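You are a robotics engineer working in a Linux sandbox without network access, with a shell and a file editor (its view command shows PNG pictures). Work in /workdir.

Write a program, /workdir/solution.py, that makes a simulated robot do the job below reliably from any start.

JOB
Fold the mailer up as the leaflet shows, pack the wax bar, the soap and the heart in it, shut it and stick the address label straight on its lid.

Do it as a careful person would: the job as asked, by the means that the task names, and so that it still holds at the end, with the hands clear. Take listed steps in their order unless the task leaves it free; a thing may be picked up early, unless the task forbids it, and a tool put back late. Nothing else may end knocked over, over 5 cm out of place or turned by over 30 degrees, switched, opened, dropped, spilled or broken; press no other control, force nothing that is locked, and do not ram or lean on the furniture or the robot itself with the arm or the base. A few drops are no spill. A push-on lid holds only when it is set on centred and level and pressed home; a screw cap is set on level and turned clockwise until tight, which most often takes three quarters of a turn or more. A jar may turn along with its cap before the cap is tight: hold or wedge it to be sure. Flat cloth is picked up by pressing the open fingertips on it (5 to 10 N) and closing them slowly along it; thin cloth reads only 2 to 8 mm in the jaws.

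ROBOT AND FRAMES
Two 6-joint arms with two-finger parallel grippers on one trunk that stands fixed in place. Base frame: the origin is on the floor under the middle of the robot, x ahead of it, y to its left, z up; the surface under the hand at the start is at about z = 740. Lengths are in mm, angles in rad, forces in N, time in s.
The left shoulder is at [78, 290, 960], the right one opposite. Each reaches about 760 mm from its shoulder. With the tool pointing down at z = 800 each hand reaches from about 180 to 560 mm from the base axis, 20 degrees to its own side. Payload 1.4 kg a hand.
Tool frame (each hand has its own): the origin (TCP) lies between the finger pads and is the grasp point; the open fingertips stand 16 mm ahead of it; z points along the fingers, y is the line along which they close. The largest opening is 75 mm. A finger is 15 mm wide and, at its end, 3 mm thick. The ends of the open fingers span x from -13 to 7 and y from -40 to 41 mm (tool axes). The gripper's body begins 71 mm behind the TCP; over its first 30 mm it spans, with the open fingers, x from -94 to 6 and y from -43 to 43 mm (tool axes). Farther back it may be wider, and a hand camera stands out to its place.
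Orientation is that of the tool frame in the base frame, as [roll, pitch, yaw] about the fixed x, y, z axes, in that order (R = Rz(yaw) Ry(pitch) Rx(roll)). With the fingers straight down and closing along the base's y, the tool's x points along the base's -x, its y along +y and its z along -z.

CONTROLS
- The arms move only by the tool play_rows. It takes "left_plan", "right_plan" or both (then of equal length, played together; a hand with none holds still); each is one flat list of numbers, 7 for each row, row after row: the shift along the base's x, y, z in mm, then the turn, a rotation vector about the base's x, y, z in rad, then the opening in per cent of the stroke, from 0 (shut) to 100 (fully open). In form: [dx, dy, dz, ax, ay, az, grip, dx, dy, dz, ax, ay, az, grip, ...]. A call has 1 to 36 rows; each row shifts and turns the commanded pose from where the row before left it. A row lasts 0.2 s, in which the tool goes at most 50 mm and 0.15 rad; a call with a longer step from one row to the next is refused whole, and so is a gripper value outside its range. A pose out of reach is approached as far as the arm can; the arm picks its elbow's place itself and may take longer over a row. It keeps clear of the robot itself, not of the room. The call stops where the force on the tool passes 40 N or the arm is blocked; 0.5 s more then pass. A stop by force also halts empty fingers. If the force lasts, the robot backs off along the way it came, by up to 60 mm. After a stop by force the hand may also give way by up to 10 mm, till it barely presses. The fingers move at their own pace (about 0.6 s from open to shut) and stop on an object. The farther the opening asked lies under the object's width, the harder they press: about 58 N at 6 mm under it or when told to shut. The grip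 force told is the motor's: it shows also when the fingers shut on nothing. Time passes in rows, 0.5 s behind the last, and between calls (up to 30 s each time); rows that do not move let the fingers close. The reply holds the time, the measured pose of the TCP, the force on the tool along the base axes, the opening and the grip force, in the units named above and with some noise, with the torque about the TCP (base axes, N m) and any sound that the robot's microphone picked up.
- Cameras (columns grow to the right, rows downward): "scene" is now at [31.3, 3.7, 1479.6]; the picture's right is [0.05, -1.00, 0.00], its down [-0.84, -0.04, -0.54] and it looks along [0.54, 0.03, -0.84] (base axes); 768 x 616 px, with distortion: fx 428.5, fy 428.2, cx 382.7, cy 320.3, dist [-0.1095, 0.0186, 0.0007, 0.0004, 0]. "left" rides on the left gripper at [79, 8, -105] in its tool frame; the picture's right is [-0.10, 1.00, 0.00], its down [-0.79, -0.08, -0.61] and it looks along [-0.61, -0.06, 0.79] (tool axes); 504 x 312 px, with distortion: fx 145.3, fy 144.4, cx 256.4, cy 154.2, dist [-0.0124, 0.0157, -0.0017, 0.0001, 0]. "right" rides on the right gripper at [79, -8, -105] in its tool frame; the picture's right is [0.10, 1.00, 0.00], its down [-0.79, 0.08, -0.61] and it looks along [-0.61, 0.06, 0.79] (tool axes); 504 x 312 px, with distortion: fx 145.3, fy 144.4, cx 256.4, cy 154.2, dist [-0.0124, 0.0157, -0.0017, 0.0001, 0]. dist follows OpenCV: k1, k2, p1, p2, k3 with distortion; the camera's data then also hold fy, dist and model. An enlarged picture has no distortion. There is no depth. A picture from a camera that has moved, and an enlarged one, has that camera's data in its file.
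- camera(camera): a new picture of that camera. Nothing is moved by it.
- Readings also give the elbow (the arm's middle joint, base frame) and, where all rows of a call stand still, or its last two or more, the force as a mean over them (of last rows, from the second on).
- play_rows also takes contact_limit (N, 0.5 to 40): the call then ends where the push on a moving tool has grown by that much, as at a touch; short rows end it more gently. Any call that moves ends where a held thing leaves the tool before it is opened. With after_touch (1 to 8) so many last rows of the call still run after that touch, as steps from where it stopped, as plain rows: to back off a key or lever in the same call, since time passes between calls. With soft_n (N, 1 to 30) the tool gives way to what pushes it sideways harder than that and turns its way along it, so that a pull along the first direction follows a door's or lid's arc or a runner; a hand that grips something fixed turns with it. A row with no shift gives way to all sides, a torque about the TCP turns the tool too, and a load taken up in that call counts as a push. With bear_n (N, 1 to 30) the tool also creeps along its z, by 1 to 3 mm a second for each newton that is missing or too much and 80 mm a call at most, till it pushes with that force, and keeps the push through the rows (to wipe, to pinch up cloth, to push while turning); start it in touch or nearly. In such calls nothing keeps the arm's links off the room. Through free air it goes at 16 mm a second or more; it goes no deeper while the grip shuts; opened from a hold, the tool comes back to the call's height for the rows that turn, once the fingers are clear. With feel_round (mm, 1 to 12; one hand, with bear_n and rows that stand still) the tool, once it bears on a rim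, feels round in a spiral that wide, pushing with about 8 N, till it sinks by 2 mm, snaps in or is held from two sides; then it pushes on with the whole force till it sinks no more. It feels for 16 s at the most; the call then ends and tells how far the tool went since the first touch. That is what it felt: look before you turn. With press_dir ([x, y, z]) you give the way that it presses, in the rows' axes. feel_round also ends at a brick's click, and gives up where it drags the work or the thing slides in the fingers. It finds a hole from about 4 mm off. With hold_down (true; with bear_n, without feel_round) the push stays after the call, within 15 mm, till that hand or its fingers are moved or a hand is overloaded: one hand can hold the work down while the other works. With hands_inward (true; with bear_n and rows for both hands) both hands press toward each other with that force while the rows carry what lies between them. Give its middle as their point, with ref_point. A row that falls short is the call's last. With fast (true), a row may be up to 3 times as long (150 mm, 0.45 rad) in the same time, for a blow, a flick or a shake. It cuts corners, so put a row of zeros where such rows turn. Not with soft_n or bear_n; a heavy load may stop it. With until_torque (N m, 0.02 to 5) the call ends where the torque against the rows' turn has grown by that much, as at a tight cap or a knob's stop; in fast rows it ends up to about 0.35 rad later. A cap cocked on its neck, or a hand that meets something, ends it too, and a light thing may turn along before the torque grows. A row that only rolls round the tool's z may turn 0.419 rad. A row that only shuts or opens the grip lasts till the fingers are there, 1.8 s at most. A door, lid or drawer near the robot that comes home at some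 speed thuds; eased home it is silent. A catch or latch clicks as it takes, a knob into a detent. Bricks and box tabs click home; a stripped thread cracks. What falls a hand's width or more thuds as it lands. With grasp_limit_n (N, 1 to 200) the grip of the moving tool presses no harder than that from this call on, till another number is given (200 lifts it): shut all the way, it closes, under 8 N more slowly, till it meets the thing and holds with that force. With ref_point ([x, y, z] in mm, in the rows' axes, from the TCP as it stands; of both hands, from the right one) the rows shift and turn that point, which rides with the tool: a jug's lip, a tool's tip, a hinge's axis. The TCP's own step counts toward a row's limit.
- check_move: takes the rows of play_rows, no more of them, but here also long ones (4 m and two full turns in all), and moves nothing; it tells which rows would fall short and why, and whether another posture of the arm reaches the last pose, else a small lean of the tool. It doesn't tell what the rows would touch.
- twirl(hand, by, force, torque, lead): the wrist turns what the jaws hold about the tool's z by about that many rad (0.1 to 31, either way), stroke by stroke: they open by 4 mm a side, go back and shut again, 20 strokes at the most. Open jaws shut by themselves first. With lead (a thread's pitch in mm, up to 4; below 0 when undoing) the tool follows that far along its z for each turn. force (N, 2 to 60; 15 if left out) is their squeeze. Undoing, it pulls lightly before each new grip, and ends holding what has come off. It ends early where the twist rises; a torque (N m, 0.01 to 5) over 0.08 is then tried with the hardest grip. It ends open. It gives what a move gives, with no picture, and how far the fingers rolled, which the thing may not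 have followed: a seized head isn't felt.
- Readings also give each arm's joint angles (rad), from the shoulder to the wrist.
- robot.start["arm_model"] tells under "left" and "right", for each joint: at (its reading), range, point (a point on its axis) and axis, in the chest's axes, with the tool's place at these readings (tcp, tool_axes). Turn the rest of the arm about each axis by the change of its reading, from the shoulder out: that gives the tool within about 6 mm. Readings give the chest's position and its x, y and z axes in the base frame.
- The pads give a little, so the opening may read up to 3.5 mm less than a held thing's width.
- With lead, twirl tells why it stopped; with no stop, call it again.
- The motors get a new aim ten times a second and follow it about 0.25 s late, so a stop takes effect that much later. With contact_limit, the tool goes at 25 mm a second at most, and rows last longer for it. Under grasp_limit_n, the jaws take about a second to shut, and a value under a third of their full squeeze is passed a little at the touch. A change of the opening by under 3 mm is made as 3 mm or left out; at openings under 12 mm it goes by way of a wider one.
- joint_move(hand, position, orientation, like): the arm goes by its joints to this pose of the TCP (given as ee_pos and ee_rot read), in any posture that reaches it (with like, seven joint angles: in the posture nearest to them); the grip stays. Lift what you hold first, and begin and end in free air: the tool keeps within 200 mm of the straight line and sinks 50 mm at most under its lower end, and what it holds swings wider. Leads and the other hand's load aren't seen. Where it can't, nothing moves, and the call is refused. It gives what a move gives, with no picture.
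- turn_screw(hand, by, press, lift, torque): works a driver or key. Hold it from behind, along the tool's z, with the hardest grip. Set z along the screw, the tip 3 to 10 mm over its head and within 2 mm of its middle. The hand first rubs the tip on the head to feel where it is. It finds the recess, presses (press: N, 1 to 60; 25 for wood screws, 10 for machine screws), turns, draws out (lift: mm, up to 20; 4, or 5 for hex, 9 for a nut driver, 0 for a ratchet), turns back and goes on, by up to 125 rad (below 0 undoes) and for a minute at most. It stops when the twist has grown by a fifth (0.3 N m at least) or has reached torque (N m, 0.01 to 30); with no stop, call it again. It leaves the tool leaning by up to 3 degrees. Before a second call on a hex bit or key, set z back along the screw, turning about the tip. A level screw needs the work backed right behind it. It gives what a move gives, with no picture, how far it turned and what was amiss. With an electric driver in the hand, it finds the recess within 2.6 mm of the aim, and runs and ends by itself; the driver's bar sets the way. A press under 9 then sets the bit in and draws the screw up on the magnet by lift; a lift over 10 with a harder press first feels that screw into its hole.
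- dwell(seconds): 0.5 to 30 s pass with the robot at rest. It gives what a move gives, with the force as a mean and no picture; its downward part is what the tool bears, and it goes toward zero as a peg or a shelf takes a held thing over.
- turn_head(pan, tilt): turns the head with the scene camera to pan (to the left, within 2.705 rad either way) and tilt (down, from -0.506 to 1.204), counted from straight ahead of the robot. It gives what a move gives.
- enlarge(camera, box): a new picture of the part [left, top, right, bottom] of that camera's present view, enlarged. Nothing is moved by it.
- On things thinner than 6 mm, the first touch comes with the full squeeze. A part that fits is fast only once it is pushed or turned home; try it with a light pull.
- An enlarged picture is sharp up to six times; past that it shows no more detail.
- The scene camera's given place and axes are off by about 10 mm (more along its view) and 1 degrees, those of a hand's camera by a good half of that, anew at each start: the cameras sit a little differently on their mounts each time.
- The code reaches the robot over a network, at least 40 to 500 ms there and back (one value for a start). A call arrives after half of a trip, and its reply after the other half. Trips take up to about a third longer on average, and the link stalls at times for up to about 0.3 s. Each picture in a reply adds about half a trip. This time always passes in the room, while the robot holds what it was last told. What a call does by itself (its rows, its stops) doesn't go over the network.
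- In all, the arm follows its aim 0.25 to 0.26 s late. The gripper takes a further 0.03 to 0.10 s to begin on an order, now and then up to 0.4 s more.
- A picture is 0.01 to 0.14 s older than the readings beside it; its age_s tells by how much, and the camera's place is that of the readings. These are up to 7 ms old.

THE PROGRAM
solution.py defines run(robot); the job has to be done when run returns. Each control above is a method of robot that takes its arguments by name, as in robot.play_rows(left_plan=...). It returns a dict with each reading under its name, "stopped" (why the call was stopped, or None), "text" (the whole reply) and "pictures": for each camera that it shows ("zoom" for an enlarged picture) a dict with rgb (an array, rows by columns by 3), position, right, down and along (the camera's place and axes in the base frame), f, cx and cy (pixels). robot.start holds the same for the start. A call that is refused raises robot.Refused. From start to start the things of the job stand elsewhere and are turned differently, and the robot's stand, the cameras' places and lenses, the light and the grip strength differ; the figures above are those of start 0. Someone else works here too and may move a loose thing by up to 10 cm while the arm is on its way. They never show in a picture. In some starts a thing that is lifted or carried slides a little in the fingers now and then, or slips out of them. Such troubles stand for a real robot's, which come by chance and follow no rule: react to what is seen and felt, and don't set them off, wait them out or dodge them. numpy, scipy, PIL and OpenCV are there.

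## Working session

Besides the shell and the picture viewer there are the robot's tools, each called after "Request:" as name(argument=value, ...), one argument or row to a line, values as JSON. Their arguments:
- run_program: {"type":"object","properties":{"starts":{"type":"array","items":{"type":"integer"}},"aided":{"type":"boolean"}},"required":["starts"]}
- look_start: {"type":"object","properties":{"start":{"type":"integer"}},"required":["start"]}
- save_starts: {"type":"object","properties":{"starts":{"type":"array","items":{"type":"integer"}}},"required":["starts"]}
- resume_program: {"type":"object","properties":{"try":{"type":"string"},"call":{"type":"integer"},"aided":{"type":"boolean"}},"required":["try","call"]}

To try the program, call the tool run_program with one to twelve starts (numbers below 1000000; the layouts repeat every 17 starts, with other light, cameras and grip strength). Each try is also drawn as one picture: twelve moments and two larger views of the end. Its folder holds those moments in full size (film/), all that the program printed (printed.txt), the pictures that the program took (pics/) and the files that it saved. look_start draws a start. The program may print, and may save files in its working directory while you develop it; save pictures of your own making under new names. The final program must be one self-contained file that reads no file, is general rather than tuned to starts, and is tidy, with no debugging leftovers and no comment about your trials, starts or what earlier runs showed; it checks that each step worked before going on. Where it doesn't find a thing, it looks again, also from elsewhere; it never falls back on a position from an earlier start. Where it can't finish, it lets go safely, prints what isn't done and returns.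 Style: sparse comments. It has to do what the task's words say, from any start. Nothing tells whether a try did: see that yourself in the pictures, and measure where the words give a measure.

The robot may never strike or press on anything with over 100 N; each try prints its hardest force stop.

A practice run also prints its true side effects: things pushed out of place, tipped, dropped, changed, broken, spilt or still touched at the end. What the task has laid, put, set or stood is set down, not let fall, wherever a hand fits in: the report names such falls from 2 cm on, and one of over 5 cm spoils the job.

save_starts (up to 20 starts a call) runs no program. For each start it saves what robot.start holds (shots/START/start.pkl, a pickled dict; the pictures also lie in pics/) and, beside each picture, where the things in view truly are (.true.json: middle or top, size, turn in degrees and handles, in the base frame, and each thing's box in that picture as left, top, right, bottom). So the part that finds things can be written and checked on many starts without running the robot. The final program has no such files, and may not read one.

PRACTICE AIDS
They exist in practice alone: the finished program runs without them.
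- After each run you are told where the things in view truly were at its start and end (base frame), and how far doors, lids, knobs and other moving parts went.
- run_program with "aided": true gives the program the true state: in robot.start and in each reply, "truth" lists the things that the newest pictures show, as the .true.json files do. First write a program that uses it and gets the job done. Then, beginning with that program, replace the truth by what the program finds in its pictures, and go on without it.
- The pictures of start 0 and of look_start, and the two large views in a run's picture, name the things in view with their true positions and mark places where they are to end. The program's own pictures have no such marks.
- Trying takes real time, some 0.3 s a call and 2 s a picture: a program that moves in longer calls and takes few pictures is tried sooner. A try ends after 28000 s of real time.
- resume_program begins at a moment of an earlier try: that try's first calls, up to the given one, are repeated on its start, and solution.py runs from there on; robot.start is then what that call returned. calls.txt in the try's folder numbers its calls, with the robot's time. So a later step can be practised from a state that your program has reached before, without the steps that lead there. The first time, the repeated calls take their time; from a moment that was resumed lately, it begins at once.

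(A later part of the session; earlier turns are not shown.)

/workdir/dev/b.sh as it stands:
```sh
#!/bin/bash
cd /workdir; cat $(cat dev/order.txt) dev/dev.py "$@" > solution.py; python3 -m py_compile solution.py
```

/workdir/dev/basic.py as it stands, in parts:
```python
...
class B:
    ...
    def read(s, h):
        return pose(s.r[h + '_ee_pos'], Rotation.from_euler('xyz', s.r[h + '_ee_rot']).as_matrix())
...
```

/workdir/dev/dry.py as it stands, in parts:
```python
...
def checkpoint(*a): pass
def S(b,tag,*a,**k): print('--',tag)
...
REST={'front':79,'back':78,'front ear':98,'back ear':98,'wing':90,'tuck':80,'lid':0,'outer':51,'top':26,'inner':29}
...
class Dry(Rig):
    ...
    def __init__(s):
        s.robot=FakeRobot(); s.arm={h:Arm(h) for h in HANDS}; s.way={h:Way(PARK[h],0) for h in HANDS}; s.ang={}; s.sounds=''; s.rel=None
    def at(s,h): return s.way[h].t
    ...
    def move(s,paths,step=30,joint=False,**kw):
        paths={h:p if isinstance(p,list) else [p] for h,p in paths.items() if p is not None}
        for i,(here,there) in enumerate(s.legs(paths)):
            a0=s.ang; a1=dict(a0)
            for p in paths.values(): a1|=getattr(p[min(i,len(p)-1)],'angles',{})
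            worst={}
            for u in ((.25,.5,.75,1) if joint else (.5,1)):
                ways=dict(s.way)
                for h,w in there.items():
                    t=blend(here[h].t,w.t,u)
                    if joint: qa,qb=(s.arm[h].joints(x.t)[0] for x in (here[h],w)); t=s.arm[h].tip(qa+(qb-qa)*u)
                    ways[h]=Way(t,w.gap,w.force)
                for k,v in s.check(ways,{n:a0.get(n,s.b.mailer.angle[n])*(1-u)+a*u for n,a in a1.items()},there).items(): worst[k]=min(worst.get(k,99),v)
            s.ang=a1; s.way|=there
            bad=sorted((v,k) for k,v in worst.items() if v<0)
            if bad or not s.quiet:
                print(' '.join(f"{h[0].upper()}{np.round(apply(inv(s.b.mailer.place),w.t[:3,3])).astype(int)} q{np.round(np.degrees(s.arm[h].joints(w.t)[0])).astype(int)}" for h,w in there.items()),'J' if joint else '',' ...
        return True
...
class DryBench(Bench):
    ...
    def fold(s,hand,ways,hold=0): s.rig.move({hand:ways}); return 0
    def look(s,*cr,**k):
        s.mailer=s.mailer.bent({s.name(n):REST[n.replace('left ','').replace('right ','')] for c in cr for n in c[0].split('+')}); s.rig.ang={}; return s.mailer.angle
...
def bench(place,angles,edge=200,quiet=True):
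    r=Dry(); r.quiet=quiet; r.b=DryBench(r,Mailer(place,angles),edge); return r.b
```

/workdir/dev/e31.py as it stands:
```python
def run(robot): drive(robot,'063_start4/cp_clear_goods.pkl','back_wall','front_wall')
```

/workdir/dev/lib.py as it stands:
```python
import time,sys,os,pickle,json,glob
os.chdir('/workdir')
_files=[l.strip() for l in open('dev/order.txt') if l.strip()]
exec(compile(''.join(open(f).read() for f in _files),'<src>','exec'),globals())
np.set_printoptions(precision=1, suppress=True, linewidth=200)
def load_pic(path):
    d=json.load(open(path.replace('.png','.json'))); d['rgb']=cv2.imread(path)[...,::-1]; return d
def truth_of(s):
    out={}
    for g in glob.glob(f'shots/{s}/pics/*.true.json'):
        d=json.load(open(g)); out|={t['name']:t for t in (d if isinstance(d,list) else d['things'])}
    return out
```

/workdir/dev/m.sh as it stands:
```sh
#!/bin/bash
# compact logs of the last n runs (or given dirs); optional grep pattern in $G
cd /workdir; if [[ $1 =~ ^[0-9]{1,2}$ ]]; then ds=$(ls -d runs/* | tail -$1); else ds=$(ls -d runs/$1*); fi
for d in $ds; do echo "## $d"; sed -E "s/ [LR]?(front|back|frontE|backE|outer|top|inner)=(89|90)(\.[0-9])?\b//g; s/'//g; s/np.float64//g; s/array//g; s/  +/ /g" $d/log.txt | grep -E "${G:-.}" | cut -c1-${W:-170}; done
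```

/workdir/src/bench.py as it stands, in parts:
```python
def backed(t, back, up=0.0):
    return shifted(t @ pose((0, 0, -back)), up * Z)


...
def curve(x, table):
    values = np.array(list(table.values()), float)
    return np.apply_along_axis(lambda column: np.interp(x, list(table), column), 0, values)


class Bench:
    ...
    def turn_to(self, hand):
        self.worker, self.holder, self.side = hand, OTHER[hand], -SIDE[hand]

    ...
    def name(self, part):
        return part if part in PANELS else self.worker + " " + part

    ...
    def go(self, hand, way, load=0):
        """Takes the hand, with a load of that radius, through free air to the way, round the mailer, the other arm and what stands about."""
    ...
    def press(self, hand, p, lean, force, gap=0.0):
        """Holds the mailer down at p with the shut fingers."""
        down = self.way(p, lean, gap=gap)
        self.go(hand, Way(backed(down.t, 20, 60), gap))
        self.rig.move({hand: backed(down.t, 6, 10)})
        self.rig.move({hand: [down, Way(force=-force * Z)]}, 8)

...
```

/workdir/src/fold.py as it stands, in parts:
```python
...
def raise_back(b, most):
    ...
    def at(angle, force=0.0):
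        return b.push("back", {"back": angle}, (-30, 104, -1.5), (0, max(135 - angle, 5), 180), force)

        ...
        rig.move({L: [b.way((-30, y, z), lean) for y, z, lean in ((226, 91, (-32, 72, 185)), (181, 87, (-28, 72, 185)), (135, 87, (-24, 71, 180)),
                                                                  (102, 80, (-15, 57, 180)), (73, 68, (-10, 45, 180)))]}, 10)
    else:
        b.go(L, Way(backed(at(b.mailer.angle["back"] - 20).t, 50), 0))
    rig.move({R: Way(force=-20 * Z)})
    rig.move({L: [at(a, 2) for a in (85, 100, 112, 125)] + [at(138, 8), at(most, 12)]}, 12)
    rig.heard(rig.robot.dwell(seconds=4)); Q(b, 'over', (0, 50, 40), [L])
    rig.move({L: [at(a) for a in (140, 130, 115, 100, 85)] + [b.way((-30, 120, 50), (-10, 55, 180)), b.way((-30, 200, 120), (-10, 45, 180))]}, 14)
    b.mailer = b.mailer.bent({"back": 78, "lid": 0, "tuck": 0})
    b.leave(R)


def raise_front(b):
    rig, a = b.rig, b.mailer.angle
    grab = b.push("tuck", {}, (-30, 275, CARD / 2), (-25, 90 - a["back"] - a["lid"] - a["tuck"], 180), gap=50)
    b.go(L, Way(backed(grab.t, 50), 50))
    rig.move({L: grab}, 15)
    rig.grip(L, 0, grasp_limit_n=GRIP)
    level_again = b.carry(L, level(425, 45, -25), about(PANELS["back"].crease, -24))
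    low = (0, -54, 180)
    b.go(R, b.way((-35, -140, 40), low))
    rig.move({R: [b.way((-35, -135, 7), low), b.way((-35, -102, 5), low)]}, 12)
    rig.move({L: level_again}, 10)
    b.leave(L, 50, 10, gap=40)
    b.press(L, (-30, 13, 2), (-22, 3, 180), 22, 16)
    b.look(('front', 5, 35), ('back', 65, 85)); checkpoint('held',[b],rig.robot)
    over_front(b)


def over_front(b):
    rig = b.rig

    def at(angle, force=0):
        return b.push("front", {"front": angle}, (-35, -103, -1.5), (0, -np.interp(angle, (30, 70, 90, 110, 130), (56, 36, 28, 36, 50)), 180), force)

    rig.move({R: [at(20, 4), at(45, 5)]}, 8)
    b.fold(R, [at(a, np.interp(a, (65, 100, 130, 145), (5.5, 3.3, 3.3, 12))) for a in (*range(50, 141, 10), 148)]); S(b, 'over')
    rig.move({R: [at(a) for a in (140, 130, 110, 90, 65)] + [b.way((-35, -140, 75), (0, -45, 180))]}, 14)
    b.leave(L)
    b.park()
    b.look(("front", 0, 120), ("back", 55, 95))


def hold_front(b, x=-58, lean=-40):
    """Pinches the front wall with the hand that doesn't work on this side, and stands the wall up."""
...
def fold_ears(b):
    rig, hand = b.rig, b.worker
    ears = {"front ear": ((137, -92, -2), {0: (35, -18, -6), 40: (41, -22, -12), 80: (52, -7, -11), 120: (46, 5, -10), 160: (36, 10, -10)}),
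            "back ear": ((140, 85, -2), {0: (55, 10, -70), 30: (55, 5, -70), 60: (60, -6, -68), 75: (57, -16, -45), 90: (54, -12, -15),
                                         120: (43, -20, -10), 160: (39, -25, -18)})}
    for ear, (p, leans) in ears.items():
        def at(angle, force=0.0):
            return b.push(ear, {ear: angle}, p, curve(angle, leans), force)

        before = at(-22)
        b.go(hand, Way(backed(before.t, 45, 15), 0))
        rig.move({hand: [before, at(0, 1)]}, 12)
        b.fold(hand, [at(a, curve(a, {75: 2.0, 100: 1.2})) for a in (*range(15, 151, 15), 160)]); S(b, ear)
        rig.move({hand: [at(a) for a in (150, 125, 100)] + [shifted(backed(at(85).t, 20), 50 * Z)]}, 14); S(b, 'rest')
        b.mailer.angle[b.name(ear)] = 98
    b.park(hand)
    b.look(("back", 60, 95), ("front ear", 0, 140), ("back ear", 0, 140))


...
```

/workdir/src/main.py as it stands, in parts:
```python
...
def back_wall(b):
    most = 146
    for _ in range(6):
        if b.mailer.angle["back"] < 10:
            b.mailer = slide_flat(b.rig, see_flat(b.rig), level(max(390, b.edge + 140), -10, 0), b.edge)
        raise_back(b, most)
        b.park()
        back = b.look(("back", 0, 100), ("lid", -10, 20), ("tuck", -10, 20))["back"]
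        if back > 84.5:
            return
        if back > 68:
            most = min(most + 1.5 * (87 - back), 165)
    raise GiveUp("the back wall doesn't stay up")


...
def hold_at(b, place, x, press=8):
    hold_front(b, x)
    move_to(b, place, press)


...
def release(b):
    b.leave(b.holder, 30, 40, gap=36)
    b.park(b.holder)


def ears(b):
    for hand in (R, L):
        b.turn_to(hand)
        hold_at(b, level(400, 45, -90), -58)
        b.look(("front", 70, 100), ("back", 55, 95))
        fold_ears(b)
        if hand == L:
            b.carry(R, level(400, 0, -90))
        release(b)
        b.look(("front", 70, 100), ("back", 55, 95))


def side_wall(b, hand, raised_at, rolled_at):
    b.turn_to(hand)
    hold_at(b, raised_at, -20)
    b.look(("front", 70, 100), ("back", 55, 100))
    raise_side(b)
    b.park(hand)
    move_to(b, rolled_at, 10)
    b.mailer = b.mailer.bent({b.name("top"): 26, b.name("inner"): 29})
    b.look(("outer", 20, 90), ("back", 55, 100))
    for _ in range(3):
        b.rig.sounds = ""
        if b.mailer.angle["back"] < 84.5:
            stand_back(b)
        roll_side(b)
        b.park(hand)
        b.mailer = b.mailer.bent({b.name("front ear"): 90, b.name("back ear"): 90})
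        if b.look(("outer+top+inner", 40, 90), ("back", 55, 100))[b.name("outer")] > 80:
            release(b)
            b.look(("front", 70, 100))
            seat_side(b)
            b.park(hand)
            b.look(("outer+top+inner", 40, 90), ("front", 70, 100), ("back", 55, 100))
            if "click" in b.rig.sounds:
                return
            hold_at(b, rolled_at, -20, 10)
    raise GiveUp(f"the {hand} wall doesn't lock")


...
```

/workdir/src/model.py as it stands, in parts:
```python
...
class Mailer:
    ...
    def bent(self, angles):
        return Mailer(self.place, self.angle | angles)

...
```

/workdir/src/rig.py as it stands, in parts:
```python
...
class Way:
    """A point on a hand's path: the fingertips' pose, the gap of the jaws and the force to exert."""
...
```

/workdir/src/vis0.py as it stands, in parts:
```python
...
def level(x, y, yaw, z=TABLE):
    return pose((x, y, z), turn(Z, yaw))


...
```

Request:
resume_program(
  try="063_start4",
  call=76,
  aided=true,
)

```text
start 4: the program ran to its end; ended at 270 s after 60 calls; force stops 0; side effects: none; picture: runs/067_start4/film.png
truly, at the start (base frame, mm): mailer middle [386.0, -65.0, 741.0], turned -15.0 degrees; wax bar middle [228.0, 450.0, 748.0], turned -87.0 degrees; mailer inside top [387.0, -61.0, 743.0], turned -15.0 degrees; soap middle [506.0, 306.0, 748.0], turned 0.0 degrees; heart middle [272.0, 283.0, 748.0], turned 176.0 degrees; address label middle [385.0, -379.0, 815.0], turned -63.0 degrees; mailer front wall middle [364.0, -153.0, 741.0], turned to 0.0 degrees (shut 90.0, open 0.0); mailer left lid wing middle [325.0, 137.0, 741.0], turned to 0.0 degrees (shut 90.0, open 0.0); mailer left front ear middle [247.0, -121.0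, 741.0], turned to -0.0 degrees (shut 90.0, open 0.0); mailer left outer wall middle [261.0, -33.0, 741.0], turned to -0.0 degrees (shut 90.0, open 0.0); mailer tuck flap middle [453.0, 191.0, 741.0], turned to -0.0 degrees (shut 90.0, open 0.0); mailer left wall top middle [227.0, -24.0, 741.0], turned to 0.0 degrees (shut 90.0, open 0.0); mailer lid middle [431.0, 109.0, 741.0], turned to -0.0 degrees (shut 90.0, open 0.0); mailer back wall middle [409.0, 23.0, 741.0], turned to -0.0 degrees (shut 90.0, open 0.0); mailer left inner wall middle [194.0, -15.0, 741.0], turned to 0.0 degrees (shut 90.0, open 0.0); mailer left back ear middle [291.0, 52.0, 741.0], turned to 0.0 degrees (shut 90.0, open 0.0)
truly, at the end (base frame, mm): mailer middle [436.0, 53.0, 741.0], turned -25.0 degrees; wax bar middle [228.0, 450.0, 748.0], turned -87.0 degrees; mailer inside top [438.0, 57.0, 743.0], turned -25.0 degrees; soap middle [561.0, 452.0, 748.0], turned 18.0 degrees; heart middle [581.0, 355.0, 748.0], turned 93.0 degrees; address label middle [385.0, -379.0, 815.0], turned -63.0 degrees; label feeder middle [422.0, -361.0, 777.0], turned -63.0 degrees; mailer left lid wing middle [368.0, 170.0, 861.0], turned to 0.0 degrees (shut 90.0, open 0.0); mailer left back ear middle [355.0, 166.0, 771.0], turned to -9.8 degrees (shut 90.0, open 0.0); mailer tuck flap middle [474.0, 136.0, 945.0], turned to 0.4 degrees (shut 90.0, open 0.0); mailer left inner wall middle [255.0, 136.0, 742.0], turned to -0.0 degrees (shut 90.0, open 0.0); mailer left wall top middle [286.0, 122.0, 742.0], turned to 0.0 degrees (shut 90.0, open 0.0); mailer lid middle [469.0, 124.0, 860.0], turned to 0.7 degrees (shut 90.0, open 0.0); mailer left outer wall middle [318.0, 107.0, 742.0], turned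 to 0.0 degrees (shut 90.0, open 0.0)
truly, parts that move: mailer front wall turns from 90 (shut) to 0 (open) degrees: 0 at the start, 0 to 135.3 on the way, 79.2 at the end; mailer left lid wing turns from 90 (shut) to 0 (open) degrees: 0 at the start, 0 to 0 on the way, 0 at the end; mailer left front ear turns from 90 (shut) to 0 (open) degrees: -0 at the start, -2 to 0.2 on the way, -1.3 at the end; mailer left outer wall turns from 90 (shut) to 0 (open) degrees: -0 at the start, -0 to 0.7 on the way, 0 at the end; mailer tuck flap turns from 90 (shut) to 0 (open) degrees: -0 at the start, -0 to 3.6 on the way, 0.4 at the end; mailer left wall top turns from 90 (shut) to 0 (open) degrees: 0 at the start, 0 to 0 on the way, 0 at the end; mailer lid turns from 90 (shut) to 0 (open) degrees: -0 at the start, -0.7 to 11.8 on the way, 0.7 at the end; mailer back wall turns from 90 (shut) to 0 (open) degrees: -0 at the start, -0 to 147.4 on the way, 80.6 at the end
```

```bash
cd /workdir; W=200 dev/m.sh 1
```

```text
## runs/067_start4
resync left 0.63 0.68
resync right 0.94 0.74
look 0.96 [374.7 -66.6 -15.0] @=(386, -65, 741, -15, 0)
==== back_wall
plan [374.7 -66.5 -15.0] -> [390.0 -10.0 -0.0] [ 30. 210.] [ -30. -105.]
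83 stroke L[408.2 226.6 744.9] e[ 5.2 -0.6 2.2] f[-1.2 1.3 -5.2] g0.0 R[375.3 -94.7 743.2] e[-3.3 -2.2 0.5] f[ 1.4 2.1 -4.4] g0.0
94 under tuck flap=4 lid=12 back=13 @=(401, 0, 742, 0, 0) L[-26.4 258.9 76.2] e[ 3.6 3.9 -3.8] f[-1.5 -0.4 0.9] g0.0
look 0.93 [390.1 -2.0 -0.3] back=12.1 lid=13.5 tuck=3.9 
100 over back=147 lid=0 LbackE=-29 tuck flap=0 @=(401, -1, 741, 0, 0) L[-30.3 7.4 36.1] e[ -0.3 -15.8 7.2] f[ 0.6 -5.5 -11.3] g0.0
look 0.84 [390.2 -2.9 -0.5] back=91.8 lid=-11.8 tuck=5.7 LbackE=-13
CHECKPOINT back_wall call 105 t 199.8
==== front_wall
go right 6 0.0
go left 7 0.0
look 0.69 [425.7 51.0 -25.0] front=14.4 back=88.7 lid=-11.8 tuck=5.7 front=16 back=81 LbackE=-10 @=(436, 53, 741, -24, 0)
CHECKPOINT held call 117 t 232.5
130 over L[-33. 7.6 3.1] e[-5. 0.3 1.1] f[ 0.4 -0.3 -24. ] g13.8 R[-39. -31.1 28.7] e[-4. -7.9 1.6] f[ -0.4 14.3 -13.6] g0.0
131 snap 4 front=135 LfrontE=-2 RfrontE=-2 @=(436, 53, 741, -25, 0)
go left 14 0.0
look 0.65 [426.6 53.8 -25.0] front=76.4 lid=-11.8 tuck=5.7 
CHECKPOINT front_wall call 136 t 269.5
```

```bash
cd /workdir && python3 - <<'E'
s=open('src/fold.py').read()
s=s.replace("""    b.fold(R, [at(a, np.interp(a, (65, 100, 130, 145), (5.5, 3.3, 3.3, 12))) for a in (*range(50, 141, 10), 148)]); S(b, 'over')
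    rig.move({R: [at(a) for a in (140, 130, 110, 90, 65)]""","""    b.fold(R, [at(a, np.interp(a, (65, 100, 130, 140), (5.5, 3.3, 3.3, 8))) for a in range(50, 141, 10)]); S(b, 'over')
    rig.move({R: [at(a) for a in (130, 110, 90, 65)]""")
s=s.replace("b.press(L, (-30, 13, 2), (-22, 3, 180), 22, 16)","b.press(L, (-30, 16, 2), (-22, 3, 180), 22, 16)")
s=s.replace("""        before = at(-22)
        b.go(hand, Way(backed(before.t, 45, 15), 0))
        rig.move({hand: [before, at(0, 1)]}, 12)
        b.fold(hand, [at(a, curve(a, {75: 2.0, 100: 1.2})) for a in (*range(15, 151, 15), 160)])""","""        now = b.mailer.angle[b.name(ear)]
        before = at(now - 20)
        b.go(hand, Way(backed(before.t, 45, 15), 0))
        rig.move({hand: [before, at(now, 1)]}, 12)
        b.fold(hand, [at(a, curve(a, {75: 2.0, 100: 1.2})) for a in (*range(0, 151, 15), 160) if a > now + 5])""")
s=s.replace("""b.mailer.bent({"back": 78, "lid": 0, "tuck": 0})""","""b.mailer.bent({"back": 85, "lid": 0, "tuck": 0, "left back ear": -15, "right back ear": -15})""")
s=s.replace("b.look(('front', 5, 35), ('back', 65, 85)); checkpoint('held',[b],rig.robot)",'b.look(("front", 5, 35), ("back", 65, 95))')
open('src/fold.py','w').write(s)
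s=open('src/main.py').read()
s=s.replace("most = 146","most = 149").replace("""b.look(("back", 0, 100), ("lid", -10, 20), ("tuck", -10, 20))["back"]""","""b.look(("back", 0, 100), ("left back ear", -40, 4), ("right back ear", -40, 4))["back"]""")
open('src/main.py','w').write(s)
E
cat > dev/d6.py <<'E'
exec(open('/workdir/dev/dry.py').read())
REST.update(back=82)
for ear in (0,-25):
  for hand in (R,L):
    print('--',hand,ear)
    b=bench(level(400,45,-90),{'back':82,'front':80,'left back ear':ear,'right back ear':ear}); b.turn_to(hand); hold_front(b,-58); fold_ears(b)
E
cat > dev/f.sh <<'E'
#!/bin/bash
# filter dry-run output: $1 = regex of margins to drop
sed -E "s/(, )?($1) -[0-9]+//g" | grep -E "^--|[a-z] -[0-9]|Error|line" | uniq | cut -c1-150 | awk '{k=$0; sub(/^[^q]*q\[[^]]*\]/,"",k); if (k!=p) print; p=k}' | head -${2:-50}
E
chmod +x dev/f.sh; python3 dev/d6.py 2>&1 | dev/f.sh '[RL]:front|[LR]:(left|right) (front|back) ear' 70
```

```text
-- right 0
-- front ear
-- rest
R[150  21 334] q[  7  27  61  82  27 -44] J , R room -2
R[120  26  32] q[ 11  45 110  -2  33   3]  , R:right wing -2
R[110  20  33] q[ 16  37 126 -24  43 -11]  R:right wing -10, R table -6, R:right inner -5
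R[98 18 33] q[ 21  34 126 -18  46 -39]  R:right wing -11, R table -4, R:right inner -2
-- back ear
-- rest
-- left 0
-- front ear
-- rest
L[-251  185  241] q[-15  60  23  82  31 -48] J , L room -2
L[-173   88   65] q[ -6  78  33  92  37 -38] J L room -19
L[-136   81   25] q[ -2  75  49  74  36 -31]  , L room -2
L[-120   26   32] q[ -2  47 105  23  29 -21]  , L:left wing -2
L[-110   20   33] q[  1  35 125  -7  34 -30]  L:left wing -10, L table -6, L:left inner -5
L[-98  18  33] q[  6  31 127  -3  38 -57]  L:left wing -11, L table -4, L:left inner -2
-- back ear
-- rest
-- right -25
-- front ear
-- rest
R[120  26  32] q[ 11  45 110  -2  33   3]  , R:right wing -2
R[110  20  33] q[ 16  37 126 -24  43 -11]  R:right wing -10, R table -6, R:right inner -5
R[98 18 33] q[ 21  34 126 -18  46 -39]  R:right wing -11, R table -4, R:right inner -2
-- back ear
-- rest
-- left -25
-- front ear
-- rest
L[-161  103   63] q[ -5  87  14 100  36 -35] J L room -33
L[-124   97   22] q[ -1  80  37  78  35 -29]  L room -13
L[-120   26   32] q[ -2  47 105  23  29 -21]  , L:left wing -2
L[-110   20   33] q[  1  35 125  -7  34 -30]  L:left wing -10, L table -6, L:left inner -5
L[-98  18  33] q[  6  31 127  -3  38 -57]  L:left wing -11, L table -4, L:left inner -2
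-- back ear
-- rest
```

```bash
cd /workdir && python3 - <<'E'
s=open('dev/dry.py').read()
s=s.replace("            if bad or not s.quiet:","            for v,k in bad: s.worst[k]=min(s.worst.get(k,0),v)\n            if s.quiet!=2 and (bad or not s.quiet):")
s=s.replace("s.sounds=''; s.rel=None","s.sounds=''; s.rel=None; s.worst={}")
s+='''
def summary(b,drop='^$'): return ', '.join(f'{k} {v:.0f}' for k,v in sorted(b.rig.worst.items(),key=lambda kv:kv[1]) if not re.search(drop,k))
'''
open('dev/dry.py','w').write(s)
E
cat > dev/d6.py <<'E'
exec(open('/workdir/dev/dry.py').read())
REST.update(back=82)
def S(*a,**k): pass
def log(*a): pass
for x,y in ((400,0),(385,0),(385,20),(375,-15),(390,-20)):
    b=bench(level(x,y,-90),{'back':82,'front':80,'left back ear':-25,'right back ear':94,'right front ear':94},quiet=2); b.turn_to(L); hold_front(b,-58); fold_ears(b); print(x,y,summary(b,'L:left (front|back) ear'))
E
python3 dev/d6.py
```

```text
400 0 L:left wing -11, R:front -8, L room -7, L table -6, L:left inner -5
385 0 L:left wing -11, R:front -8, L table -6, L:left inner -5
385 20 L:left wing -11, R:front -8, L table -6, L:left inner -5, L room -2
375 -15 L:left wing -11, R:front -8, L table -6, L:left inner -5
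390 -20 L:left wing -11, R:front -8, L table -6, L:left inner -5
```

```bash
cd /workdir && python3 - <<'E'
s=open('src/main.py').read()
i=s.index('def ears(b):'); j=s.index('def side_wall(')
s=s[:i]+'''def ears(b):
    for hand, place in ((R, level(400, 45, -90)), (L, level(385, 0, -90))):
        b.turn_to(hand)
        hold_at(b, place, -58)
        b.look(("front", 70, 100), ("back", 55, 95))
        fold_ears(b)
        release(b)
        b.look(("front", 70, 100), ("back", 55, 95))


'''+s[j:]
open('src/main.py','w').write(s)
E
echo "def run(robot): drive(robot,'063_start4/cp_clear_goods.pkl','back_wall','right_wall')" > dev/e31.py; dev/b.sh dev/e31.py
```

```text
(no output)
```

Request:
resume_program(
  try="063_start4",
  call=76,
  aided=true,
)

```text
start 4: the program ran to its end; ended at 754 s after 328 calls; force stops 0; side effects: none; picture: runs/068_start4/film.png
truly, at the start (base frame, mm): mailer middle [386.0, -65.0, 741.0], turned -15.0 degrees; wax bar middle [228.0, 450.0, 748.0], turned -87.0 degrees; mailer inside top [387.0, -61.0, 743.0], turned -15.0 degrees; soap middle [506.0, 306.0, 748.0], turned 0.0 degrees; heart middle [272.0, 283.0, 748.0], turned 176.0 degrees; address label middle [385.0, -379.0, 815.0], turned -63.0 degrees; mailer front wall middle [364.0, -153.0, 741.0], turned to 0.0 degrees (shut 90.0, open 0.0); mailer left lid wing middle [325.0, 137.0, 741.0], turned to 0.0 degrees (shut 90.0, open 0.0); mailer left front ear middle [247.0, -121.0, 741.0], turned to -0.0 degrees (shut 90.0, open 0.0); mailer left outer wall middle [261.0, -33.0, 741.0], turned to -0.0 degrees (shut 90.0, open 0.0); mailer tuck flap middle [453.0, 191.0, 741.0], turned to -0.0 degrees (shut 90.0, open 0.0); mailer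 left wall top middle [227.0, -24.0, 741.0], turned to 0.0 degrees (shut 90.0, open 0.0); mailer lid middle [431.0, 109.0, 741.0], turned to -0.0 degrees (shut 90.0, open 0.0); mailer back wall middle [409.0, 23.0, 741.0], turned to -0.0 degrees (shut 90.0, open 0.0); mailer left inner wall middle [194.0, -15.0, 741.0], turned to 0.0 degrees (shut 90.0, open 0.0); mailer left back ear middle [291.0, 52.0, 741.0], turned to 0.0 degrees (shut 90.0, open 0.0)
truly, at the end (base frame, mm): mailer middle [414.0, 61.0, 741.0], turned -89.0 degrees; wax bar middle [228.0, 450.0, 748.0], turned -87.0 degrees; mailer inside top [418.0, 61.0, 743.0], turned -89.0 degrees; soap middle [561.0, 452.0, 748.0], turned 18.0 degrees; heart middle [581.0, 355.0, 748.0], turned 93.0 degrees; address label middle [385.0, -379.0, 815.0], turned -63.0 degrees; label feeder middle [422.0, -361.0, 777.0], turned -63.0 degrees; mailer left lid wing middle [472.0, 172.0, 863.0], turned to 1.1 degrees (shut 90.0, open 0.0); mailer left wall top middle [412.0, 156.0, 805.0], turned to 90.0 degrees (shut 90.0, open 0.0); mailer left outer wall middle [412.0, 159.0, 773.0], turned to 89.6 degrees (shut 90.0, open 0.0); mailer left inner wall middle [412.0, 152.0, 774.0], turned to 89.4 degrees (shut 90.0, open 0.0); mailer left back ear middle [445.0, 156.0, 772.0], turned to 89.5 degrees (shut 90.0, open 0.0)
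truly, parts that move: mailer front wall turns from 90 (shut) to 0 (open) degrees: 0 at the start, 0 to 137.3 on the way, 89.4 at the end; mailer left lid wing turns from 90 (shut) to 0 (open) degrees: 0 at the start, 0 to 1.2 on the way, 1.1 at the end; mailer left front ear turns from 90 (shut) to 0 (open) degrees: -0 at the start, -5.1 to 164.7 on the way, 89.5 at the end; mailer left outer wall turns from 90 (shut) to 0 (open) degrees: -0 at the start, -0 to 90.7 on the way, 89.6 at the end; mailer tuck flap turns from 90 (shut) to 0 (open) degrees: -0 at the start, -0.6 to 3.5 on the way, -0.4 at the end; mailer left wall top turns from 90 (shut) to 0 (open) degrees: 0 at the start, 0 to 91.1 on the way, 90 at the end; mailer lid turns from 90 (shut) to 0 (open) degrees: -0 at the start, -0.8 to 11.6 on the way, -0.4 at the end; mailer back wall turns from 90 (shut) to 0 (open) degrees: -0 at the start, -0 to 148.1 on the way, 89.4 at the end
```

```bash
cd /workdir; W=130 dev/m.sh 1 | grep -vE "^go |rest L|ear L\[|snap" | sed -E 's/ lid=0.0 tuck=0.0//; s/ (L|R)(front|back)E=9[0-9.]+//g' 
```

```text
## runs/068_start4
resync left 0.63 0.67
resync right 0.94 0.69
look 0.96 [374.7 -66.6 -15.0] @=(386, -65, 741, -15, 0)
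==== back_wall
plan [374.7 -66.5 -15.0] -> [390.0 -10.0 -0.0] [ 30. 210.] [ -30. -105.]
83 stroke L[408.3 225.7 745. ] e[ 5.4 -1.6 2.3] f[-1.5 1.5 -4.9] g0.0 R[374.6 -95.2 743.3] e[-4. -2.7 0.6] f[ 1.5 2.2 -4.5] g0.0
94 under tuck flap=4 lid=12 back=13 @=(401, -1, 742, 0, 0) L[-26.6 259.3 75.1] e[ 3.4 4.3 -4.9] f[-1.3 -0.5 1.2] g0.0
look 0.92 [390.4 -2.8 -0.7] back=11.9 lid=13.7 tuck=3.5 
100 over back=148 lid=-1 LbackE=-32 tuck flap=1 @=(402, -2, 741, 0, 0) L[-30.7 7.1 35.4] e[ -0.7 -14.8 8.4] f[ 0.8 -5.4 -12.3] g0.
look 0.97 [390.3 -3.6 -0.8] back=85.0 LbackE=-14.5 RbackE=-14.1 LbackE=-15
CHECKPOINT back_wall call 105 t 199.7
==== front_wall
look 0.79 [425.5 51.0 -25.1] front=14.9 back=81.8 LbackE=-14.5 RbackE=-14.1 front=16 back=81 LbackE=-10 lid=1 @=(436, 53, 741, -25
129 over L[-32.3 10. 3.3] e[-4.4 -0.3 1.3] f[ 0.2 -0.2 -23.8] g15.4 R[-37.9 -30.6 27.8] e[-2.9 -3.4 -4. ] f[ 0.3 6.4 -4.9] g0.0
look 0.65 [425.5 51.0 -25.2] front=79.2 back=81.6 LbackE=-14.5 RbackE=-14.1 
CHECKPOINT front_wall call 135 t 266.9
==== ears
look 0.93 [400.5 46.0 -89.2] front=86.7 back=81.1 LbackE=-14.5 RbackE=-14.1 LfrontE=-1 front=87 RfrontE=-1 @=(411, 48, 742, -89, 0
look 0.92 [400.2 46.7 -89.5] front=86.7 back=70.1 LbackE=-14.5 @=(411, 49, 742, -89, 0)
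look 0.92 [399.9 46.6 -89.4] front=79.4 back=70.0 LbackE=-14.5 @=(411, 48, 741, -89, 0)
look 0.89 [385.2 0.6 -89.9] front=86.3 back=70.2 LbackE=-14.5 @=(396, 2, 741, -89, 0)
look 0.93 [385.8 -0.7 -90.2] front=86.3 back=68.6 
look 0.96 [385.7 -0.6 -90.2] front=79.6 back=68.6 
CHECKPOINT ears call 229 t 453.4
==== left_wall
look 0.97 [400.9 -0.7 -90.4] front=86.6 back=69.2 @=(412, 1, 741, -90, 0)
240 under front=82 Router=4 @=(410, 2, 756, -90, 7) L[-210.6 -40.3 3.4] e[ 1.4 -2.3 -3.6] f[-2. -0.3 1.9] g0.0
242 down front=87 Linner=4 Ltop=4 Louter=8 Router=1 @=(411, 1, 741, -90, 0) L[-210.7 -40.4 3.3] e[ 1.3 -2.4 -3.7] f[-2. -0.3 1.9] 
256 up Ltop=44 Linner=61 Louter=91 L[-81.3 -34. 53.2] e[-2.3 0.3 -0.8] f[-0.8 -0.3 -2.9] g57.1
look 0.95 [399.4 -0.6 -90.4] front=86.6 back=69.8 Louter=54.0 Ltop=26.0 Linner=29.0 RbackE=9
265 stand @=(412, -2, 741, -91, 0) L[-129.5 37.1 117.5] e[-12.3 7.3 -3.5] f[ 2.6 -1.9 -0.5] g59.8
269 cup Ltop=33 Linner=37 Louter=91 L[-76. -37.2 68.1] e[ 3.3 -2.2 -0.9] f[-0.8 -0.7 0.7] g53.9
274 over Ltop=66 Linner=65 back=85 L[-77.1 -36.6 38.2] e[ 2.7 -1.6 1.3] f[ 1.4 0.4 -3.2] g40.6
276 low Linner=80 Ltop=84 L[-87.8 -33.1 14.6] e[4.6 1.9 1.6] f[-0.1 -0. -0.7] g31.5
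278 shut Linner=111 Ltop=69 @=(412, -2, 742, -91, 0) L[-91.9 -34.3 14. ] e[2.1 0.7 0. ] f[ 0.3 -0.6 0.5] g8.5
280 open Linner=104 @=(412, -2, 741, -91, 0) L[-89.3 -34.3 16.8] e[ 2.6 0.7 -1.2] f[-0.3 -0.4 1.1] g14.8
282 light Linner=110 @=(412, -2, 742, -91, 0) L[-92. -34.8 16.9] e[-0.1 0.2 -1.1] f[ 0.3 -0.5 0.8] g8.8
284 down Ltop=71 @=(412, -2, 741, -91, 0) L[-92.3 -35.9 15.9] e[-0.4 -0.9 10.9] f[ 1.5 1.1 -6.8] g8.8
286 off Ltop=69 L[-109.5 -36.9 120.4] e[ 0.5 -1.9 -4.6] f[-1.2 -0.7 2.7] g69.5
look 0.96 [400.8 -4.6 -90.9] front=86.6 back=85.1 Louter=50.6 Ltop=52.1 Linner=57.1 Linner=64 LbackE=88
291 cup Ltop=44 @=(412, -2, 741, -90, 0) L[-78.8 -36.3 66. ] e[ 0.5 -1.3 -2.9] f[-0.3 -1. 0.9] g55.4
296 over Linner=78 Ltop=58 L[-80.5 -37.5 33.5] e[-0.7 -2.5 -3.5] f[ 1.9 0.1 -0.6] g40.2
298 low Linner=97 Ltop=70 L[-93.4 -35.2 11.9] e[-1. -0.2 -1.1] f[ 0.6 -0.3 0.7] g28.9
300 shut Linner=114 Ltop=66 @=(412, -3, 741, -90, 0) L[-94.7 -36.4 12.3] e[-0.7 -1.4 -1.7] f[ 0.3 -0.7 1.3] g8.5
302 open Linner=108 L[-93.7 -34. 13.7] e[ 1.1 1. -4.3] f[-0.5 -0.5 2.6] g14.7
304 light Linner=110 Ltop=70 @=(412, -3, 742, -90, 0) L[-95.4 -34.5 14.5] e[-0.7 0.5 -3.5] f[-0.1 -0.7 2.2] g8.8
306 down Linner=104 Ltop=76 @=(412, -3, 741, -90, 0) L[-95. -35.7 13.1] e[-0.3 -0.7 8.1] f[ 1. 0.8 -4.9] g8.8
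308 off L[-109.1 -35.9 123.2] e[ 0.9 -0.9 -1.8] f[-0.7 -0.8 1.5] g69.8
look 0.82 [400.8 -5.2 -90.6] front=86.6 back=84.8 Louter=88.6 Ltop=88.3 Linner=88.1 
look 0.88 [400.5 -4.6 -90.8] front=86.3 back=84.8 Louter=88.6 Ltop=88.3 Linner=88.1 
320 on Ltop=79 Linner=101 front=83 L[-93.7 -22.8 68.4] e[ 1.6 -2. 0.9] f[-0.2 0.5 -6. ] g0.0
 TEXT 321 heard: click, click
322 f12 Linner=99 front=88 back=88 L[-93.5 -22.1 68. ] e[ 1.8 -1.3 0.5] f[ -0.1 0. -12.7] g0.0
324 f19 Linner=91 L[-93.8 -21.7 66.8] e[ 1.5 -1. -0.7] f[ 0.1 -0.4 -19.1] g0.0
326 f26 Ltop=91 L[-97.5 -22.9 62.1] e[-2.2 -2.1 -5.4] f[ 0.4 -1.9 -24. ] g0.0
328 off L[-96.1 -29.2 139.5] e[ 0.4 -0.3 -1.6] f[-0. -0.2 0.6] g0.0
look 0.81 [400.5 -4.4 -90.8] front=87.6 back=88.2 Ltop=87.0 Linner=87.1 
CHECKPOINT left_wall call 330 t 623.0
==== right_wall
look 0.91 [395.3 148.4 -90.2] front=88.4 back=88.2 Ltop=87.0 Linner=87.1 @=(405, 151, 742, -90, 0)
340 under @=(405, 150, 764, -89, 6) R[212.1 -37.3 6.1] e[ 0.1 0.7 -0.9] f[ 0.1 -0. 0.3] g0.0
342 down Rinner=4 Rtop=4 Router=8 @=(404, 153, 742, -89, 0) R[211.9 -37.3 5.7] e[-0.1 0.7 -1.3] f[ 0.4 -0. 0.5] g0.0
356 up Rtop=92 Rinner=14 Router=84 R[ 84. -34.4 52.3] e[ 5.1 -0.2 -1.8] f[ 0. -0.1 -3.3] g57.1
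358 rest Rinner=2 Rtop=51 R[178.5 -34.1 136.3] e[2.1 0.9 0.2] f[-1.1 0.1 -0.7] g19.5
look 0.73 [403.8 62.6 -89.5] front=88.4 back=88.6 Ltop=87.0 Linner=87.1 Router=49.6 Rtop=26.0 Rinner=29.0
365 cup Rtop=62 R[ 78.6 -34.9 68.3] e[-0.7 0.1 -0.7] f[-1.2 -0.1 -0.5] g53.5
370 over Rtop=100 Rinner=21 @=(414, 64, 742, -89, 0) R[ 78.4 -35.3 42.3] e[-1.4 -0.3 5.4] f[-3.1 1.1 -5.9] g40.4
372 low Rinner=69 Rtop=92 R[ 88.5 -31.7 20.1] e[-4. 3.3 7.1] f[-0.1 0.5 -2.7] g31.2
374 shut Rinner=104 Rtop=76 @=(414, 65, 741, -89, 0) R[ 93.7 -31.8 19.9] e[-0.3 3.2 5.9] f[-1.4 0.2 -2.7] g8.8
376 open Rinner=100 Rtop=80 @=(414, 65, 742, -89, 0) R[ 94.7 -35. 17. ] e[ 1. 0. -1.] f[-0.5 -0. 0.2] g14.8
 TEXT 377 heard: click, click
378 light R[ 94.3 -34.7 17.2] e[ 0.6 0.3 -0.8] f[-0.3 -0.1 0.2] g9.3
380 down Rtop=82 R[ 94.5 -36.3 4.9] e[ 0.8 -1.3 -0.1] f[-0.2 0.3 -0.2] g9.4
382 off Rinner=98 R[110.5 -34.4 123.1] e[ 0.5 0.6 -1.9] f[ 0.1 -0.2 0.8] g70.0
look 0.68 [403.9 62.1 -89.4] front=88.4 Ltop=87.0 Linner=87.1 Router=81.9 Rtop=85.7 Rinner=85.8 
look 0.65 [403.3 58.4 -89.6] front=88.6 Ltop=87.0 Linner=87.1 Router=81.9 Rtop=85.7 Rinner=85.8 @=(413, 61, 741, -89, 0)
394 on R[ 93.7 -22.5 67.5] e[-1.8 -0.8 2.6] f[ 0.2 0.4 -6.2] g0.0
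396 f12 Rtop=88 Rinner=92 R[ 94.8 -21.2 66.4] e[-0.6 0.4 1.4] f[ 0. -0.1 -12.6] g0.0
398 f19 Rtop=92 Rinner=88 R[ 94.7 -20.6 65.4] e[-0.7 1. 0.4] f[ -0.1 -0.6 -19.1] g0.0
400 f26 @=(413, 61, 742, -89, 0) R[ 96.4 -21.8 63.6] e[ 0.9 -0.2 -1.3] f[ -0.1 -1.2 -25.7] g0.0
402 off @=(414, 61, 741, -89, 0) R[ 96.9 -29. 141.5] e[ 1.3 -0.9 -1.1] f[ 0. -0.4 0.4] g0.0
look 0.79 [403.5 58.4 -89.5] Ltop=87.0 Linner=87.1 
CHECKPOINT right_wall call 404 t 754.0
heard: click, click
```

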